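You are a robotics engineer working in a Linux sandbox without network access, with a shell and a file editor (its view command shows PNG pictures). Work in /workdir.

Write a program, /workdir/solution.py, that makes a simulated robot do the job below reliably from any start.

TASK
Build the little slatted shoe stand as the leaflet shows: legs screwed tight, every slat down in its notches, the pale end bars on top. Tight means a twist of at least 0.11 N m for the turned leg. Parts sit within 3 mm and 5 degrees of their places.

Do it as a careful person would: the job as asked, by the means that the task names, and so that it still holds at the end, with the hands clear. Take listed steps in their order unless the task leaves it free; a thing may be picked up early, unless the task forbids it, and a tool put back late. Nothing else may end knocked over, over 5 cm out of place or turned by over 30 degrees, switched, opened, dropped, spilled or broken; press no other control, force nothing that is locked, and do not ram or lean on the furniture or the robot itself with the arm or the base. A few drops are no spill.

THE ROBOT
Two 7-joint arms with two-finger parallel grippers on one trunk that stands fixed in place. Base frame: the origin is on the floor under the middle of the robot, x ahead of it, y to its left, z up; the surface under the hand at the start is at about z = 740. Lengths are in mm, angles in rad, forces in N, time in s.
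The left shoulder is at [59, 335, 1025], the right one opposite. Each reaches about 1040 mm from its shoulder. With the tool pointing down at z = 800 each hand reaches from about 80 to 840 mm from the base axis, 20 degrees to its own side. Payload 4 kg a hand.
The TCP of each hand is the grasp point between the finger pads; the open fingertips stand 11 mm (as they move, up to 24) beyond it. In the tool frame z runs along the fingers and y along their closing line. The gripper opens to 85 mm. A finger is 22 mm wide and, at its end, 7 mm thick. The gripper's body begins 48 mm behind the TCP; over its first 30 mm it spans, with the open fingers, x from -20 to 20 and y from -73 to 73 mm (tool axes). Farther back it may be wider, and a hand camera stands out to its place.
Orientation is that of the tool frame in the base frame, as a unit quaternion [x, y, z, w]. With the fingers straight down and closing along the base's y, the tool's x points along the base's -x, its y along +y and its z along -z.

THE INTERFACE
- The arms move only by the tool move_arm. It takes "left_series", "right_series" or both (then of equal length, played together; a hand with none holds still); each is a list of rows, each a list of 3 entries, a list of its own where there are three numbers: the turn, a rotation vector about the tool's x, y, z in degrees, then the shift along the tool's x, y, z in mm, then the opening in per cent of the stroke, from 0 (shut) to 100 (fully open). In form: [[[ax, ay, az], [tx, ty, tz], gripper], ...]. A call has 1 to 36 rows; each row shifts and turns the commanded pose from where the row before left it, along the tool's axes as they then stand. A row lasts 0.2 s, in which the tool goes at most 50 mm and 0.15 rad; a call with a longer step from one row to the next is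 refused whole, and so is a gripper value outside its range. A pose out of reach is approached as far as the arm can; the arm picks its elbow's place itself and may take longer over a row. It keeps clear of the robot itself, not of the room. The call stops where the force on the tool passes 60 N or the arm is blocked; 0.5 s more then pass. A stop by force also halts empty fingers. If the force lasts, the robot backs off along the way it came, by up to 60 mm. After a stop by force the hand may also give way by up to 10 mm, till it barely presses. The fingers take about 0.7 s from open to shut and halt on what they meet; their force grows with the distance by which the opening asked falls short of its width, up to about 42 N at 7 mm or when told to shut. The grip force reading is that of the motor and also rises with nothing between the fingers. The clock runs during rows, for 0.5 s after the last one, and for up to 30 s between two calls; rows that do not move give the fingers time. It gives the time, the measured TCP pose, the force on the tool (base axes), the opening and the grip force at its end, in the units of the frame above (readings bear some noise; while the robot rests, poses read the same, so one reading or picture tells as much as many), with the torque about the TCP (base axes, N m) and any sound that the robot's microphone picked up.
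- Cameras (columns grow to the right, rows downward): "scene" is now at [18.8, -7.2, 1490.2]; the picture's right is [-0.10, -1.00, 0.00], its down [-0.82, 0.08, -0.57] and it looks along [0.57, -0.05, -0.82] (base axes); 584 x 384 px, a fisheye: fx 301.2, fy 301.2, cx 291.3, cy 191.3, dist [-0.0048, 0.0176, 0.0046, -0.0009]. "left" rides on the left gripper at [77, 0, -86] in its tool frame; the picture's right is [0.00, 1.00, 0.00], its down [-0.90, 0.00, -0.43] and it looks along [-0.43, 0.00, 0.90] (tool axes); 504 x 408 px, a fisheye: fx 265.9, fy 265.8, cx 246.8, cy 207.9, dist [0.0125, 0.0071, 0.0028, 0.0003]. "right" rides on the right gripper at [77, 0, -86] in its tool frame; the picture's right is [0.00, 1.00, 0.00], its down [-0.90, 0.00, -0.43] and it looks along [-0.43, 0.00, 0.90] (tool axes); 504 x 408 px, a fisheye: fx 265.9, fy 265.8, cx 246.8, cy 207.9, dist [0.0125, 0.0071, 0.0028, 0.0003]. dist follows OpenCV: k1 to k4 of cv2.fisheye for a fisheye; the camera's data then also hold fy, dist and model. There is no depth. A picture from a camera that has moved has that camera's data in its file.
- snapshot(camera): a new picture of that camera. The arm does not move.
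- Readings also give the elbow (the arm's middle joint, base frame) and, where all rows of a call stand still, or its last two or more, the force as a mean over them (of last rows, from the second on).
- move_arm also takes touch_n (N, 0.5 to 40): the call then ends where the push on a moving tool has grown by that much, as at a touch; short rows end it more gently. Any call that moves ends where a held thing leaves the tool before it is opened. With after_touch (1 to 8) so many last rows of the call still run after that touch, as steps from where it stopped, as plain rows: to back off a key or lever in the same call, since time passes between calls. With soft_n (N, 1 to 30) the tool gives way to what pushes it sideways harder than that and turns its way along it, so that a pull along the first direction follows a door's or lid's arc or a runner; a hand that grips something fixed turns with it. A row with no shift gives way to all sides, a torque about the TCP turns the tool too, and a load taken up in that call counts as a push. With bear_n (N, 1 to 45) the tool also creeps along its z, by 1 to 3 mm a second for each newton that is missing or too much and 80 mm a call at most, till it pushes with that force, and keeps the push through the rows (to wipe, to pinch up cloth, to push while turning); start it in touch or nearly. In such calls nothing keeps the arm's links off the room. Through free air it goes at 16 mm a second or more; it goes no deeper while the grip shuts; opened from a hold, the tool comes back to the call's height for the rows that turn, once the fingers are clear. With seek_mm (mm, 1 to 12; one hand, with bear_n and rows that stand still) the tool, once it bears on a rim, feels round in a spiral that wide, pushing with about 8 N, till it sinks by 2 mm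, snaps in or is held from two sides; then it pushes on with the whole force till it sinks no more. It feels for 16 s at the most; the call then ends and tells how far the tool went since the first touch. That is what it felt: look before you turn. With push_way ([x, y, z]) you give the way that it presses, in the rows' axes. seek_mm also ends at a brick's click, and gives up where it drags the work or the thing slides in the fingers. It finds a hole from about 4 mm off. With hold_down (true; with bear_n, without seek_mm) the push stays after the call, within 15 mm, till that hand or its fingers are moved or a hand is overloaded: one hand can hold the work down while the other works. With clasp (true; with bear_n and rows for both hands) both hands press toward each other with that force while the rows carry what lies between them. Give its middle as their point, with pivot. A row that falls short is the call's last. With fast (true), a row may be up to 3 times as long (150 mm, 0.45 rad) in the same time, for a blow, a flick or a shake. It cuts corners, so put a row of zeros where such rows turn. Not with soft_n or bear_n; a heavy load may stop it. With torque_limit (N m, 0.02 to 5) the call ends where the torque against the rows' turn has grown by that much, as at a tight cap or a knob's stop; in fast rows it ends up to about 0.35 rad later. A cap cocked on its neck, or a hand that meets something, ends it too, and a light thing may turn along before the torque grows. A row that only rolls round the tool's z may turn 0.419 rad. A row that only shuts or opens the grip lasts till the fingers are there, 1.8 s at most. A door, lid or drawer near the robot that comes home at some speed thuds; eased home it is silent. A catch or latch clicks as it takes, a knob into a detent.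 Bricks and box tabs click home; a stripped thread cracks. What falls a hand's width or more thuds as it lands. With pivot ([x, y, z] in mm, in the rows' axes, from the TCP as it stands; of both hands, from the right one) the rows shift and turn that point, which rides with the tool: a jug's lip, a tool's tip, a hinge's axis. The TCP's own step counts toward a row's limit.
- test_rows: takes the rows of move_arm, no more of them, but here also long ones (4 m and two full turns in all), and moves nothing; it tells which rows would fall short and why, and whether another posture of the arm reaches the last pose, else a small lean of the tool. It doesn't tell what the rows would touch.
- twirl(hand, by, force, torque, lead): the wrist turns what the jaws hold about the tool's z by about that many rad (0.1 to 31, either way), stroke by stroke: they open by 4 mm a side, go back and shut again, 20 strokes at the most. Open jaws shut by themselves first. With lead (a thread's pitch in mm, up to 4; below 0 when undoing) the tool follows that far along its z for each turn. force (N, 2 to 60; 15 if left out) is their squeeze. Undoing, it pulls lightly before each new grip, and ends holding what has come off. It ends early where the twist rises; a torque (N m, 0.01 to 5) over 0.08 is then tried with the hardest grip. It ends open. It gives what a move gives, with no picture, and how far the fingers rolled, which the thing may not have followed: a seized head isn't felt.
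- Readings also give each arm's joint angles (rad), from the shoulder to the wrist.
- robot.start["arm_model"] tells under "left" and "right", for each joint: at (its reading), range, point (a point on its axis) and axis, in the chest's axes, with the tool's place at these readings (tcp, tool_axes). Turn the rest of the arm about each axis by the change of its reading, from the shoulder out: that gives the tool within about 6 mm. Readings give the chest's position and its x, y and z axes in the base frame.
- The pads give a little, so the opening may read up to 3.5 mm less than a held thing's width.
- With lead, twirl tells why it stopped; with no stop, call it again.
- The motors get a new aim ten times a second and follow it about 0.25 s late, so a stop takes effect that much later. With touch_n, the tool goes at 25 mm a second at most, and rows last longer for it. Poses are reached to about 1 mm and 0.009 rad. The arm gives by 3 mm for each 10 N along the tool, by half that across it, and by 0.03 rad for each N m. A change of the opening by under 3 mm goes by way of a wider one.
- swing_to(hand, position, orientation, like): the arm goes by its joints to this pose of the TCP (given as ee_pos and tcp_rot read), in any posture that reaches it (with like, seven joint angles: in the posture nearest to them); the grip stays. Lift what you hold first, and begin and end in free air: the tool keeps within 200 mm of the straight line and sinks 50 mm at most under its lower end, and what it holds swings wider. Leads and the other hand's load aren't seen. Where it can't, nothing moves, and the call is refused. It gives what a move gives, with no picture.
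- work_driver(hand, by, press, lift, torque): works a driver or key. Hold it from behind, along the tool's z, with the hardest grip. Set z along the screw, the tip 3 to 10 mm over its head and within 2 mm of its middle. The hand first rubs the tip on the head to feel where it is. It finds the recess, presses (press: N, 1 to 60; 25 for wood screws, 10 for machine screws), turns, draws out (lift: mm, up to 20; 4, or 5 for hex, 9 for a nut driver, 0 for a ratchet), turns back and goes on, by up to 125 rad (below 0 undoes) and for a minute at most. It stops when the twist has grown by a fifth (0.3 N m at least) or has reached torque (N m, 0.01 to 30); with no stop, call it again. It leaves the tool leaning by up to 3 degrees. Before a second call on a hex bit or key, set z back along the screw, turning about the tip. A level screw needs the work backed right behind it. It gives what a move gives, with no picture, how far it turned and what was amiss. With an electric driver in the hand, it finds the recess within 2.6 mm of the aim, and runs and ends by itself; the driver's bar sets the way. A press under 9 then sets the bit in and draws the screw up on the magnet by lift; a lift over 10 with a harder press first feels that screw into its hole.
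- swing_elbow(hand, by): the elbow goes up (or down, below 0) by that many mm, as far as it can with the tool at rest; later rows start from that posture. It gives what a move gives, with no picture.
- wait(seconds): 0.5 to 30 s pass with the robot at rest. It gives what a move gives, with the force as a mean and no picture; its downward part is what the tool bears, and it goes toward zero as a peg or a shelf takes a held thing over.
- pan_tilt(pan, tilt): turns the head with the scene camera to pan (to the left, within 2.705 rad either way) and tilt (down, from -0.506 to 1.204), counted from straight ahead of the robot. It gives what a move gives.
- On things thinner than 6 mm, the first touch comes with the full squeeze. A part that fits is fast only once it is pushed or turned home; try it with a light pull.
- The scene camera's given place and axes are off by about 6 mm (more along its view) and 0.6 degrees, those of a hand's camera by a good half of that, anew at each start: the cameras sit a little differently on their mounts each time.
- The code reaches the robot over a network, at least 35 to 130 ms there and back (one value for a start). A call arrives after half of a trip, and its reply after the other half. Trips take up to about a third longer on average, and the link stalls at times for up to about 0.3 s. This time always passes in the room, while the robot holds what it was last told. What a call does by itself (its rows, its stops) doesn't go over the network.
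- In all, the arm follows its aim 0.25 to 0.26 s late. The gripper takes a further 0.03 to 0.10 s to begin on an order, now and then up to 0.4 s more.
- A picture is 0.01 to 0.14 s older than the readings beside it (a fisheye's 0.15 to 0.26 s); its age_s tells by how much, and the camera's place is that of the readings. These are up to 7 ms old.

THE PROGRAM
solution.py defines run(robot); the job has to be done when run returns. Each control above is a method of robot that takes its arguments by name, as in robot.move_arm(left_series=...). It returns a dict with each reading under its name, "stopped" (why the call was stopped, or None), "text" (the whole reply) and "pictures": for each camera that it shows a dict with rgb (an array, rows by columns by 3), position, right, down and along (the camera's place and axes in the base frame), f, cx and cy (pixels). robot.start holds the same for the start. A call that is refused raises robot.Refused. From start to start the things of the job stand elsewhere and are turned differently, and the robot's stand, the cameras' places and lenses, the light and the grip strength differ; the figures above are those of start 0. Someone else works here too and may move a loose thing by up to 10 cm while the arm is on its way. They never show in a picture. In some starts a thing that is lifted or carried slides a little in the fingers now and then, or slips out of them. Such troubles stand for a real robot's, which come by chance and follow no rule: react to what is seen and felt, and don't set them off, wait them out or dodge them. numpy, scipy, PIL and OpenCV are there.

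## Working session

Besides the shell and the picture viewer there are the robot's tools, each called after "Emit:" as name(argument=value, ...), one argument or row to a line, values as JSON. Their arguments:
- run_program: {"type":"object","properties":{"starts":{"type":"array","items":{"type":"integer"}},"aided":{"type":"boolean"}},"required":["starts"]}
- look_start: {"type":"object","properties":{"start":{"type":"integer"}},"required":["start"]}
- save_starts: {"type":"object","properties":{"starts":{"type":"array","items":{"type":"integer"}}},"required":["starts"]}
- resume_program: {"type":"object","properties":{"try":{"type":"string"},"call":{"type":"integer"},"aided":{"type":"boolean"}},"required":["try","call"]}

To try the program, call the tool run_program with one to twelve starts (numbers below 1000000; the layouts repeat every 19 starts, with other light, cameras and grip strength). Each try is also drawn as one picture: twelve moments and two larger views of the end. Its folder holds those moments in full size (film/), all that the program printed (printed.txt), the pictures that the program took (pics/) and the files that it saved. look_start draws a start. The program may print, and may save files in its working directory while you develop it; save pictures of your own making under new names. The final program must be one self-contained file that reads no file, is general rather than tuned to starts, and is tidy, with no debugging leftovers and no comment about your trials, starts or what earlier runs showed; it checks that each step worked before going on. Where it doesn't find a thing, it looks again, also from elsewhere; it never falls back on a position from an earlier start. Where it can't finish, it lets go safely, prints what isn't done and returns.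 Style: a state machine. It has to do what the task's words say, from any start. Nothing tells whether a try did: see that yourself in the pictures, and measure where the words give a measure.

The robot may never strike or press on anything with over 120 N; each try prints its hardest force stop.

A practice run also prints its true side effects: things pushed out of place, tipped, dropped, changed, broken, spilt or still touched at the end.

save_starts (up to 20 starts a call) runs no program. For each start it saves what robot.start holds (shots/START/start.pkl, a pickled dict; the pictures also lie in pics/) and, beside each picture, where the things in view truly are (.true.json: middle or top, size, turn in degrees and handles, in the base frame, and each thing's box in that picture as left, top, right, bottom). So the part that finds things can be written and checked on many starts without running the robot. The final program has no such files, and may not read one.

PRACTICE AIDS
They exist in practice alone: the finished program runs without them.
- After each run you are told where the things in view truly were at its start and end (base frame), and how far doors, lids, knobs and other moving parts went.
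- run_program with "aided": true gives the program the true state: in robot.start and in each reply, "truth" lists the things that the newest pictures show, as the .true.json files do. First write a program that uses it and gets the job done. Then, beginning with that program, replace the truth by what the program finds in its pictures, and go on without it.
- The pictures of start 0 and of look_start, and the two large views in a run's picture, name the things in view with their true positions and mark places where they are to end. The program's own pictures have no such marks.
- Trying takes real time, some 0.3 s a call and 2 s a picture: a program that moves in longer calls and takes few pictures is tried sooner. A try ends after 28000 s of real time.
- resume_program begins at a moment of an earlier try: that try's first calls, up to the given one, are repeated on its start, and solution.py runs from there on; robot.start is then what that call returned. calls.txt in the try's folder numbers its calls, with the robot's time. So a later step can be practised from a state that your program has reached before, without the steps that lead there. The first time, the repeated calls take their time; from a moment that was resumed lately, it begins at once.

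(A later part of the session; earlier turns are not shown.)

Emit:
run_program(
  starts=[3,1,6,9],
  aided=true,
)

```text
start 3: the program ran to its end; ended at 599 s after 273 calls; force stops 0; side effects: st slat1 on the floor; picture: runs/009_start3/film.png
truly, at the start (base frame, mm): notched rail middle [491.0, -369.0, 760.0], turned 0.0 degrees; pale end bar middle [571.0, -242.0, 755.0], turned 0.0 degrees; notched rail middle [507.0, -428.0, 760.0], turned -4.0 degrees; pale end bar middle [520.0, -530.0, 746.0], turned -11.0 degrees; slat middle [517.0, 346.0, 756.0], turned 94.0 degrees; slat middle [360.0, 338.0, 756.0], turned -77.0 degrees; slat middle [407.0, 255.0, 756.0], turned -85.0 degrees; slat middle [388.0, 170.0, 756.0], turned -90.0 degrees; slat middle [344.0, 121.0, 756.0], turned 89.0 degrees; slat middle [388.0, 38.0, 756.0], turned -90.0 degrees; slat middle [366.0, -30.0, 756.0], turned -67.0 degrees; slat middle [388.0, -94.0, 756.0], turned -90.0 degrees; slat middle [388.0, -160.0, 756.0], turned -90.0 degrees; slat middle [388.0, -226.0, 756.0], turned -90.0 degrees; slat middle [388.0, -292.0, 756.0], turned -90.0 degrees; turned leg middle [652.0, 367.0, 828.0], turned 178.0 degrees
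truly, at the end (base frame, mm): notched rail middle [491.0, -369.0, 760.0], turned 0.0 degrees; pale end bar middle [571.0, -242.0, 755.0], turned 0.0 degrees; notched rail middle [507.0, -428.0, 760.0], turned -4.0 degrees; pale end bar middle [520.0, -530.0, 746.0], turned -11.0 degrees; slat middle [505.0, 555.0, 747.0], turned 73.0 degrees; slat middle [157.0, 451.0, 7.0], turned -8.0 degrees; slat middle [511.0, 264.0, 756.0], turned -138.0 degrees; slat middle [635.0, 247.0, 789.0], turned 128.0 degrees; slat middle [345.0, 154.0, 756.0], turned 146.0 degrees; slat middle [604.0, 286.0, 789.0], turned 128.0 degrees; slat middle [573.0, 326.0, 789.0], turned 128.0 degrees; slat middle [512.0, 405.0, 789.0], turned 128.0 degrees; slat middle [543.0, 365.0, 789.0], turned 128.0 degrees; slat middle [388.0, -226.0, 756.0], turned -90.0 degrees; slat middle [388.0, -292.0, 756.0], turned -90.0 degrees; turned leg middle [653.0, 368.0, 828.0], turned 177.0 degrees
[    88 s] loose: 11 x slat, 4 x leg, 2 x rail, 2 x end bar
[   153 s] lower slat 4 is in
[   198 s] lower slat 1 is in
[   239 s] lower slat 5 is in
[   269 s] lower slat 2 is in
[   293 s] lower slat 3 is in
[   412 s] verify: leg 4 doesn't sit in its place
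[   456 s] loose: 6 x slat, 4 x leg, 2 x rail, 2 x end bar
[   482 s] insert: the stand isn't where it was
[   491 s] set_down: the spot isn't free
[   496 s] set_down: the spot isn't free
[   502 s] set_down: the spot isn't free
[   508 s] set_down: the spot isn't free
[   514 s] set_down: the spot isn't free
[   520 s] set_down: the spot isn't free
[   526 s] set_down: the spot isn't free
[   531 s] set_down: the spot isn't free
[   537 s] set_down: the spot isn't free
[   543 s] set_down: the spot isn't free
[   548 s] set_down: the spot isn't free
[   554 s] set_down: the spot isn't free
[   560 s] set_down: the spot isn't free
[   566 s] set_down: the spot isn't free
[   571 s] set_down: the spot isn't free
[   577 s] set_down: the spot isn't free
[   583 s] set_down: the spot isn't free
[   588 s] set_down: the spot isn't free
[   594 s] set_down: the spot isn't free
[   599 s] not done: leg 1, leg 2, leg 3, leg 4, rail 1, rail 2, upper slat 1, upper slat 2, upper slat 3, upper slat 4, upper slat 5, upper slat 6, end bar 1, end bar 2

start 1: the program ran to its end; ended at 443 s after 261 calls; force stops 0; side effects: none; picture: runs/009_start1/film.png
truly, at the start (base frame, mm): notched rail middle [441.0, -269.0, 760.0], turned 0.0 degrees; pale end bar middle [521.0, -142.0, 755.0], turned 0.0 degrees; notched rail middle [446.0, -417.0, 758.0], turned -31.0 degrees; pale end bar middle [521.0, -204.0, 755.0], turned 0.0 degrees; slat middle [263.0, 504.0, 756.0], turned -4.0 degrees; slat middle [371.0, 402.0, 756.0], turned -103.0 degrees; slat middle [630.0, 440.0, 756.0], turned 179.0 degrees; slat middle [473.0, 599.0, 747.0], turned -113.0 degrees; slat middle [338.0, 204.0, 756.0], turned -90.0 degrees; slat middle [338.0, 138.0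, 756.0], turned -90.0 degrees; slat middle [338.0, 72.0, 756.0], turned -90.0 degrees; slat middle [338.0, 6.0, 756.0], turned -90.0 degrees; slat middle [338.0, -60.0, 756.0], turned -90.0 degrees; slat middle [303.0, -112.0, 756.0], turned -81.0 degrees; slat middle [338.0, -192.0, 756.0], turned -90.0 degrees; turned leg middle [338.0, 289.0, 828.0], turned 12.0 degrees
truly, at the end (base frame, mm): notched rail middle [441.0, -269.0, 760.0], turned 0.0 degrees; pale end bar middle [521.0, -142.0, 755.0], turned 0.0 degrees; notched rail middle [446.0, -417.0, 758.0], turned -31.0 degrees; pale end bar middle [521.0, -204.0, 755.0], turned 0.0 degrees; slat middle [263.0, 504.0, 756.0], turned -4.0 degrees; slat middle [371.0, 402.0, 756.0], turned -103.0 degrees; slat middle [526.0, 180.0, 789.0], turned 88.0 degrees; slat middle [473.0, 599.0, 747.0], turned -113.0 degrees; slat middle [338.0, 204.0, 756.0], turned -90.0 degrees; slat middle [524.0, 129.0, 789.0], turned -92.0 degrees; slat middle [520.0, 29.0, 789.0], turned -92.0 degrees; slat middle [518.0, -20.0, 789.0], turned -92.0 degrees; slat middle [522.0, 79.0, 789.0], turned -92.0 degrees; slat middle [303.0, -109.0, 756.0], turned -82.0 degrees; slat middle [338.0, -192.0, 756.0], turned -90.0 degrees; turned leg middle [338.0, 289.0, 828.0], turned 12.0 degrees
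[    88 s] loose: 11 x slat, 4 x leg, 2 x rail, 2 x end bar
[   146 s] lower slat 4 is in
[   171 s] lower slat 2 is in
[   195 s] lower slat 1 is in
[   223 s] lower slat 3 is in
[   252 s] lower slat 5 is in
[   353 s] insert: the stand isn't where it was
[   362 s] set_down: the spot isn't free
[   366 s] set_down: the spot isn't free
[   370 s] set_down: the spot isn't free
[   374 s] set_down: the spot isn't free
[   378 s] set_down: the spot isn't free
[   382 s] set_down: the spot isn't free
[   386 s] set_down: the spot isn't free
[   390 s] set_down: the spot isn't free
[   394 s] set_down: the spot isn't free
[   398 s] set_down: the spot isn't free
[   402 s] set_down: the spot isn't free
[   406 s] set_down: the spot isn't free
[   410 s] set_down: the spot isn't free
[   414 s] set_down: the spot isn't free
[   418 s] set_down: the spot isn't free
[   422 s] set_down: the spot isn't free
[   426 s] set_down: the spot isn't free
[   430 s] set_down: the spot isn't free
[   434 s] set_down: the spot isn't free
[   438 s] set_down: the spot isn't free
[   443 s] not done: leg 1, leg 2, leg 3, leg 4, rail 1, rail 2, upper slat 1, upper slat 2, upper slat 3, upper slat 4, upper slat 5, upper slat 6, end bar 1, end bar 2

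start 6: the program crashed; ended at 594 s after 283 calls; force stops 0; side effects: none; picture: runs/009_start6/film.png
truly, at the start (base frame, mm): notched rail middle [491.0, -269.0, 760.0], turned 0.0 degrees; pale end bar middle [571.0, -142.0, 755.0], turned 0.0 degrees; notched rail middle [583.0, -332.0, 760.0], turned -5.0 degrees; pale end bar middle [571.0, -204.0, 755.0], turned 0.0 degrees; slat middle [421.0, 444.0, 756.0], turned -9.0 degrees; slat middle [524.0, 364.0, 756.0], turned -167.0 degrees; slat middle [388.0, 336.0, 756.0], turned -90.0 degrees; slat middle [388.0, 270.0, 756.0], turned -90.0 degrees; slat middle [388.0, 204.0, 756.0], turned -90.0 degrees; slat middle [388.0, 138.0, 756.0], turned -90.0 degrees; slat middle [388.0, 72.0, 756.0], turned -90.0 degrees; slat middle [388.0, 6.0, 756.0], turned -90.0 degrees; slat middle [388.0, -60.0, 756.0], turned -90.0 degrees; slat middle [388.0, -126.0, 756.0], turned -90.0 degrees; slat middle [405.0, -179.0, 756.0], turned -96.0 degrees; turned leg middle [557.0, 511.0, 828.0], turned -107.0 degrees
truly, at the end (base frame, mm): notched rail middle [491.0, -269.0, 760.0], turned 0.0 degrees; pale end bar middle [571.0, -142.0, 755.0], turned 0.0 degrees; notched rail middle [583.0, -332.0, 760.0], turned -5.0 degrees; pale end bar middle [571.0, -204.0, 755.0], turned 0.0 degrees; slat middle [421.0, 444.0, 756.0], turned -9.0 degrees; slat middle [524.0, 364.0, 756.0], turned -167.0 degrees; slat middle [388.0, 336.0, 756.0], turned -90.0 degrees; slat middle [388.0, 270.0, 756.0], turned -90.0 degrees; slat middle [571.0, 185.0, 789.0], turned -89.0 degrees; slat middle [572.0, 136.0, 789.0], turned -89.0 degrees; slat middle [439.0, 142.0, 756.0], turned 0.0 degrees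; slat middle [573.0, 36.0, 789.0], turned -89.0 degrees; slat middle [574.0, -14.0, 789.0], turned -89.0 degrees; slat middle [573.0, 85.0, 789.0], turned -89.0 degrees; slat middle [405.0, -179.0, 756.0], turned -96.0 degrees; turned leg middle [557.0, 511.0, 828.0], turned -107.0 degrees
[    87 s] loose: 11 x slat, 4 x leg, 2 x rail, 2 x end bar
[   141 s] lower slat 5 is in
[   170 s] lower slat 4 is in
[   184 s] insert: the left arm: out of reach
[   195 s] a slat is set down to be taken anew
[   198 s] look: the left arm: out of reach
[   242 s] loose: 9 x slat, 4 x leg, 2 x rail, 2 x end bar
[   280 s] lower slat 2 is in
[   305 s] lower slat 1 is in
[   335 s] lower slat 3 is in
[   470 s] verify: leg 4 doesn't sit in its place
[   514 s] loose: 6 x slat, 4 x leg, 2 x rail, 2 x end bar
[   559 s] leg 4 is in
[   576 s] set_down: the left arm: out of reach
[   577 s] set_down: the left arm: out of reach
[   578 s] set_down: the left arm: out of reach
[   579 s] set_down: the left arm: out of reach
[   580 s] set_down: the left arm: out of reach
[   581 s] set_down: the left arm: out of reach
[   582 s] set_down: the left arm: out of reach
[   583 s] set_down: the left arm: out of reach
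[   584 s] set_down: the left arm: out of reach
[   585 s] set_down: the left arm: out of reach
[   586 s] set_down: the left arm: out of reach
[   587 s] set_down: the left arm: out of reach
[   588 s] set_down: the left arm: out of reach
[   589 s] set_down: the left arm: out of reach
[   590 s] set_down: the left arm: out of reach
[   591 s] set_down: the left arm: out of reach
[   592 s] set_down: the left arm: out of reach
[   592 s] set_down: the left arm: out of reach
Traceback (most recent call last):
  File "solution.py", line 1830, in run
    try: b.run()
         ~~~~~^^
  File "solution.py", line 1384, in run
    self.finish()
    ~~~~~~~~~~~^^
  File "solution.py", line 1702, in finish
    self.park(self.active)
    ~~~~~~~~~^^^^^^^^^^^^^
  File "solution.py", line 1399, in park
    arm.move(*self.planner.route(arm, parking_pose(arm), TALLEST))
    ~~~~~~~~^^^^^^^^^^^^^^^^^^^^^^^^^^^^^^^^^^^^^^^^^^^^^^^^^^^^^^
  File "solution.py", line 1123, in move
    self.play(poses[1:] or poses)
    ~~~~~~~~~^^^^^^^^^^^^^^^^^^^^
  File "solution.py", line 1104, in play
    raise Mishap(f"the {self.name} arm: {stopped}")
<run_path>.Mishap: the left arm: out of reach

start 9: the program ran to its end; ended at 643 s after 311 calls; force stops 0; side effects: none; picture: runs/009_start9/film.png
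truly, at the start (base frame, mm): notched rail middle [441.0, -369.0, 760.0], turned 0.0 degrees; pale end bar middle [521.0, -242.0, 755.0], turned 0.0 degrees; notched rail middle [476.0, -494.0, 759.0], turned 158.0 degrees; pale end bar middle [521.0, -304.0, 755.0], turned 0.0 degrees; slat middle [321.0, 418.0, 756.0], turned -38.0 degrees; slat middle [452.0, 409.0, 756.0], turned -126.0 degrees; slat middle [350.0, 282.0, 756.0], turned 48.0 degrees; slat middle [338.0, 170.0, 756.0], turned -90.0 degrees; slat middle [338.0, 104.0, 756.0], turned -90.0 degrees; slat middle [338.0, 38.0, 756.0], turned -90.0 degrees; slat middle [338.0, -28.0, 756.0], turned -90.0 degrees; slat middle [338.0, -94.0, 756.0], turned -90.0 degrees; slat middle [338.0, -160.0, 756.0], turned -90.0 degrees; slat middle [338.0, -226.0, 756.0], turned -90.0 degrees; slat middle [300.0, -266.0, 756.0], turned -88.0 degrees; turned leg middle [464.0, 243.0, 828.0], turned -175.0 degrees
truly, at the end (base frame, mm): notched rail middle [441.0, -369.0, 760.0], turned 0.0 degrees; pale end bar middle [522.0, -242.0, 755.0], turned 0.0 degrees; notched rail middle [476.0, -495.0, 759.0], turned 158.0 degrees; pale end bar middle [522.0, -304.0, 755.0], turned 0.0 degrees; slat middle [322.0, 418.0, 756.0], turned -38.0 degrees; slat middle [453.0, 409.0, 756.0], turned -126.0 degrees; slat middle [356.0, 290.0, 756.0], turned 51.0 degrees; slat middle [351.0, 260.0, 756.0], turned -129.0 degrees; slat middle [491.0, 237.0, 789.0], turned -170.0 degrees; slat middle [442.0, 228.0, 789.0], turned -170.0 degrees; slat middle [344.0, 210.0, 789.0], turned -170.0 degrees; slat middle [294.0, 201.0, 789.0], turned -170.0 degrees; slat middle [393.0, 219.0, 789.0], turned -170.0 degrees;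 slat middle [339.0, -226.0, 756.0], turned -90.0 degrees; slat middle [301.0, -266.0, 756.0], turned -88.0 degrees; turned leg middle [551.0, 186.0, 869.0], turned 106.0 degrees
[    87 s] loose: 11 x slat, 4 x leg, 2 x rail, 2 x end bar
[   145 s] lower slat 5 is in
[   171 s] lower slat 4 is in
[   282 s] lower slat 1 is in
[   308 s] lower slat 2 is in
[   333 s] lower slat 3 is in
[   457 s] verify: leg 4 doesn't sit in its place
[   500 s] loose: 6 x slat, 4 x leg, 2 x rail, 2 x end bar
[   526 s] insert: the stand isn't where it was
[   535 s] set_down: the spot isn't free
[   540 s] set_down: the spot isn't free
[   546 s] set_down: the spot isn't free
[   552 s] set_down: the spot isn't free
[   558 s] set_down: the spot isn't free
[   564 s] set_down: the spot isn't free
[   569 s] set_down: the spot isn't free
[   575 s] set_down: the spot isn't free
[   581 s] set_down: the spot isn't free
[   587 s] set_down: the spot isn't free
[   592 s] set_down: the spot isn't free
[   598 s] set_down: the spot isn't free
[   604 s] set_down: the spot isn't free
[   609 s] set_down: the spot isn't free
[   615 s] set_down: the spot isn't free
[   621 s] set_down: the spot isn't free
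[   627 s] set_down: the spot isn't free
[   632 s] set_down: the spot isn't free
[   638 s] set_down: the spot isn't free
[   643 s] not done: leg 1, leg 2, leg 3, leg 4, rail 1, rail 2, upper slat 1, upper slat 2, upper slat 3, upper slat 4, upper slat 5, upper slat 6, end bar 1, end bar 2
```

```bash
cd /workdir; ls; ls runs; wc -l src/*.py; cat dev/build.sh; cat dev/wrap.py
```

```text
dev
pics
runs
shots
solution.py
src
start0
view
002_start0
003_start0
004_start0
005_start0
006_start0
006_start11
006_start14
006_start15
006_start5
006_start8
007_start3
008_start3
009_start1
009_start3
009_start6
009_start9
  318 src/a_geometry.py
  352 src/b_vision.py
  282 src/c_scene.py
  181 src/d_arm.py
  193 src/e_planner.py
  423 src/f_builder.py
 1749 total
#!/bin/bash
# build.sh [final | resume RUN CALL] [extra files]
cd /workdir
if [ "$1" = final ]; then cat src/*.py > solution.py; exit; fi
cat src/*.py dev/wrap.py > solution.py
if [ "$1" = resume ]; then python - "$2" "$3" >> solution.py <<'PY'
import sys,pickle,base64
d=open('/workdir/runs/%s/state_%04d.pkl'%(sys.argv[1],int(sys.argv[2])),'rb').read()
f=open('/workdir/runs/%s/log.pkl'%sys.argv[1],'rb'); last={}
for k in range(int(sys.argv[2])+1): last.update(pickle.load(f)[2])
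last={k:v for k,v in last.items() if k not in('pictures','truth','text')}
print('import base64\nRESUME=pickle.loads(base64.b64decode(%r))\nRESUME_START=pickle.loads(base64.b64decode(%r))'%(base64.b64encode(d),base64.b64encode(pickle.dumps(last))))
PY
shift 3; fi
for f in "$@"; do cat $f >> solution.py; done
python -c "import ast;ast.parse(open('/workdir/solution.py').read())"


# ===== development wrapper (not part of the final program) =====
import pickle, time, traceback
np.set_printoptions(precision=2,suppress=True,linewidth=200)
DBG=open('debug.txt','w')
def dbg(*a): print(*a,file=DBG,flush=True)
def ps(T): return '%.1f %.1f %.1f | %.1f %.1f %.1f'%(*T[:3,3],*Rotation.from_matrix(T[:3,:3]).as_euler('ZYX',degrees=True))
def tw(T): t=to_twist(T); return '%.2f %.2f %.2f | %.2f %.2f %.2f'%(*t[:3],*np.degrees(t[3:]))
class Rec:
    def __init__(s,robot):
        s.robot=robot; s.start=robot.start; s.Refused=robot.Refused; s.f=open('log.pkl','wb'); s.n=0; s.truth=None
        pickle.dump(('start',{},robot.start),s.f)
    def __getattr__(s,name):
        def f(**kw):
            r=getattr(s.robot,name)(**kw); s.n+=1; s.truth=r.get('truth',s.truth); pickle.dump((name,kw,r),s.f); s.f.flush()
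            t=' / '.join(l for l in r['text'].split('\n') if not l.startswith(('left_','right_','chest','head','time')) and 'joints allow' not in l)
            if name!='snapshot' and t.strip() and 'as much as was asked' not in t: dbg('   #%d'%s.n,name,t[:400])
            return r
        return f
def _state(name):
    f=getattr(Builder,name)
    def g(self):
        p=self.plan
        try: pickle.dump(dump(self),open('state_%04d.pkl'%REC.n,'wb')) if name=='choose' else None
        except Exception as e: dbg('dump failed',e)
        dbg('== #%d t=%.0f real=%.0f %s'%(REC.n,self.link.readings['time'],time.time()-T0,name), ('%s %s -> %s part %s grasp %s open %.0f'%(p.arm.name,p.part.shape.name,p.place.name if p.place else ps(p.target),ps(p.part.pose),ps(p.grasp@DOWN),p.opening)) if name=='look' else '')
        return f(self)
    setattr(Builder,name,g)
def dump(b):
    s=b.scene
    return dict(frame=s.frame.pose,mat=s.mat.pose,loose=[(t.shape.name,t.pose,t.failures) for t in s.loose],seated=[p.seated for p in s.places],mounts=b.link.mounts,first=b.first_frame,active=b.active and b.active.name,aims=[(a.aim,a.opening) for a in b.arms],pulls=b.pulls)
def load(b,d):
    b.scene=s=Scene(d['frame'],d['mat']); b.planner=Planner(s,b.arms); sh={x.name:x for x in PARTS}
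    s.loose=[Thing(sh[n],p,f) for n,p,f in d['loose']]
    for p,x in zip(s.places,d['seated']): p.seated=x
    b.link.mounts=d['mounts']; b.first_frame=d['first']; b.pulls=d['pulls']
    for a,(aim,o) in zip(b.arms,d['aims']):
        a.aim,a.opening=aim,o
        if a.name==d['active']: b.active=a
for _n in 'calibrate choose make_room look grasp measure insert screw verify set_down recover survey inspect'.split(): _state(_n)
_fit=fit
def fit(views,shape,guess,freedom,others=(),passes=COARSE,riders=()):
    f=_fit(views,shape,guess,freedom,others,passes,riders)
    if not QUIET and (len(views)==1 and freedom[0]!=0.1 or shape is FRAME and len(views)>1): dbg('   #%d fit %s %.2f n%d'%(REC.n,shape.name,f.score,f.count),ps(f.pose),' moved',tw(inverse(guess)@f.pose))
    return f
_feel=Arm.feel
def feel(self,goal,force,step=2.0):
    r=_feel(self,goal,force,step)
    dbg('   #%d feel'%REC.n,r,'tool-goal',(self.tool-goal)[:3,3],'rot',np.degrees(to_twist(inverse(goal)@self.tool)[3:]),'F',self.read('ft_force'),'T',self.read('torque'),'z %.1f'%self.tool[2,3],'stretch %.0f'%self.stretch(self.tool),'q7 %.0f/%.0f'%(np.degrees(self.read('joint angles')[6]),np.degrees(self.roll_joint(self.tool))))
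    return r
Arm.feel=feel
_seat=Scene.seat
def seat(self,place,T):
    r=_seat(self,place,T); dbg('   seat',place.name,r,tw(inverse(self.frame.pose@place.pose)@T)); return r
Scene.seat=seat
def near_truth(p):
    t=min(REC.truth or [],key=lambda t:norm(np.array(t['centre'])-p),default=None)
    return t and (t['centre'],t['yaw'],t['foot_top_z'])
def _g(name):
    f=getattr(Grip,name)
    def g(self):
        global QUIET
        QUIET=True; r=f(self); T=r.pose if name=='measure' else self.guess; m=apply(T,self.shape.centre)
        sc=r.score if name=='measure' else self.fit(self.guess,1,.5,1,FINE).score; QUIET=False
        dbg('   #%d'%REC.n,name,'%.2f'%sc,ps(DOWN@inverse(self.view.tool)@T),'change',tw(inverse(self.guess)@T),'mid',m,'truth',near_truth(m))
        return r
    setattr(Grip,name,g)
_g('measure'); _g('as_before'); QUIET=False
_say=Builder.say
def say(self,text): _say(self,text); dbg('>> #%d'%REC.n,text)
Builder.say=say
def run(robot):
    global REC,T0
    REC=Rec(robot); T0=time.time()
    if RESUME:
        st=dict(RESUME_START); st.update(robot.start); REC.start=st
    b=Builder(REC)
    if RESUME:
        load(b,RESUME); b.calibrate=lambda: State.CHOOSE
    try: b.run()
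    except Exception: dbg(traceback.format_exc()); raise
    finally: dbg('end real=%.0f cpu=%.0f'%(time.time()-T0,time.process_time()))
RESUME=None
```

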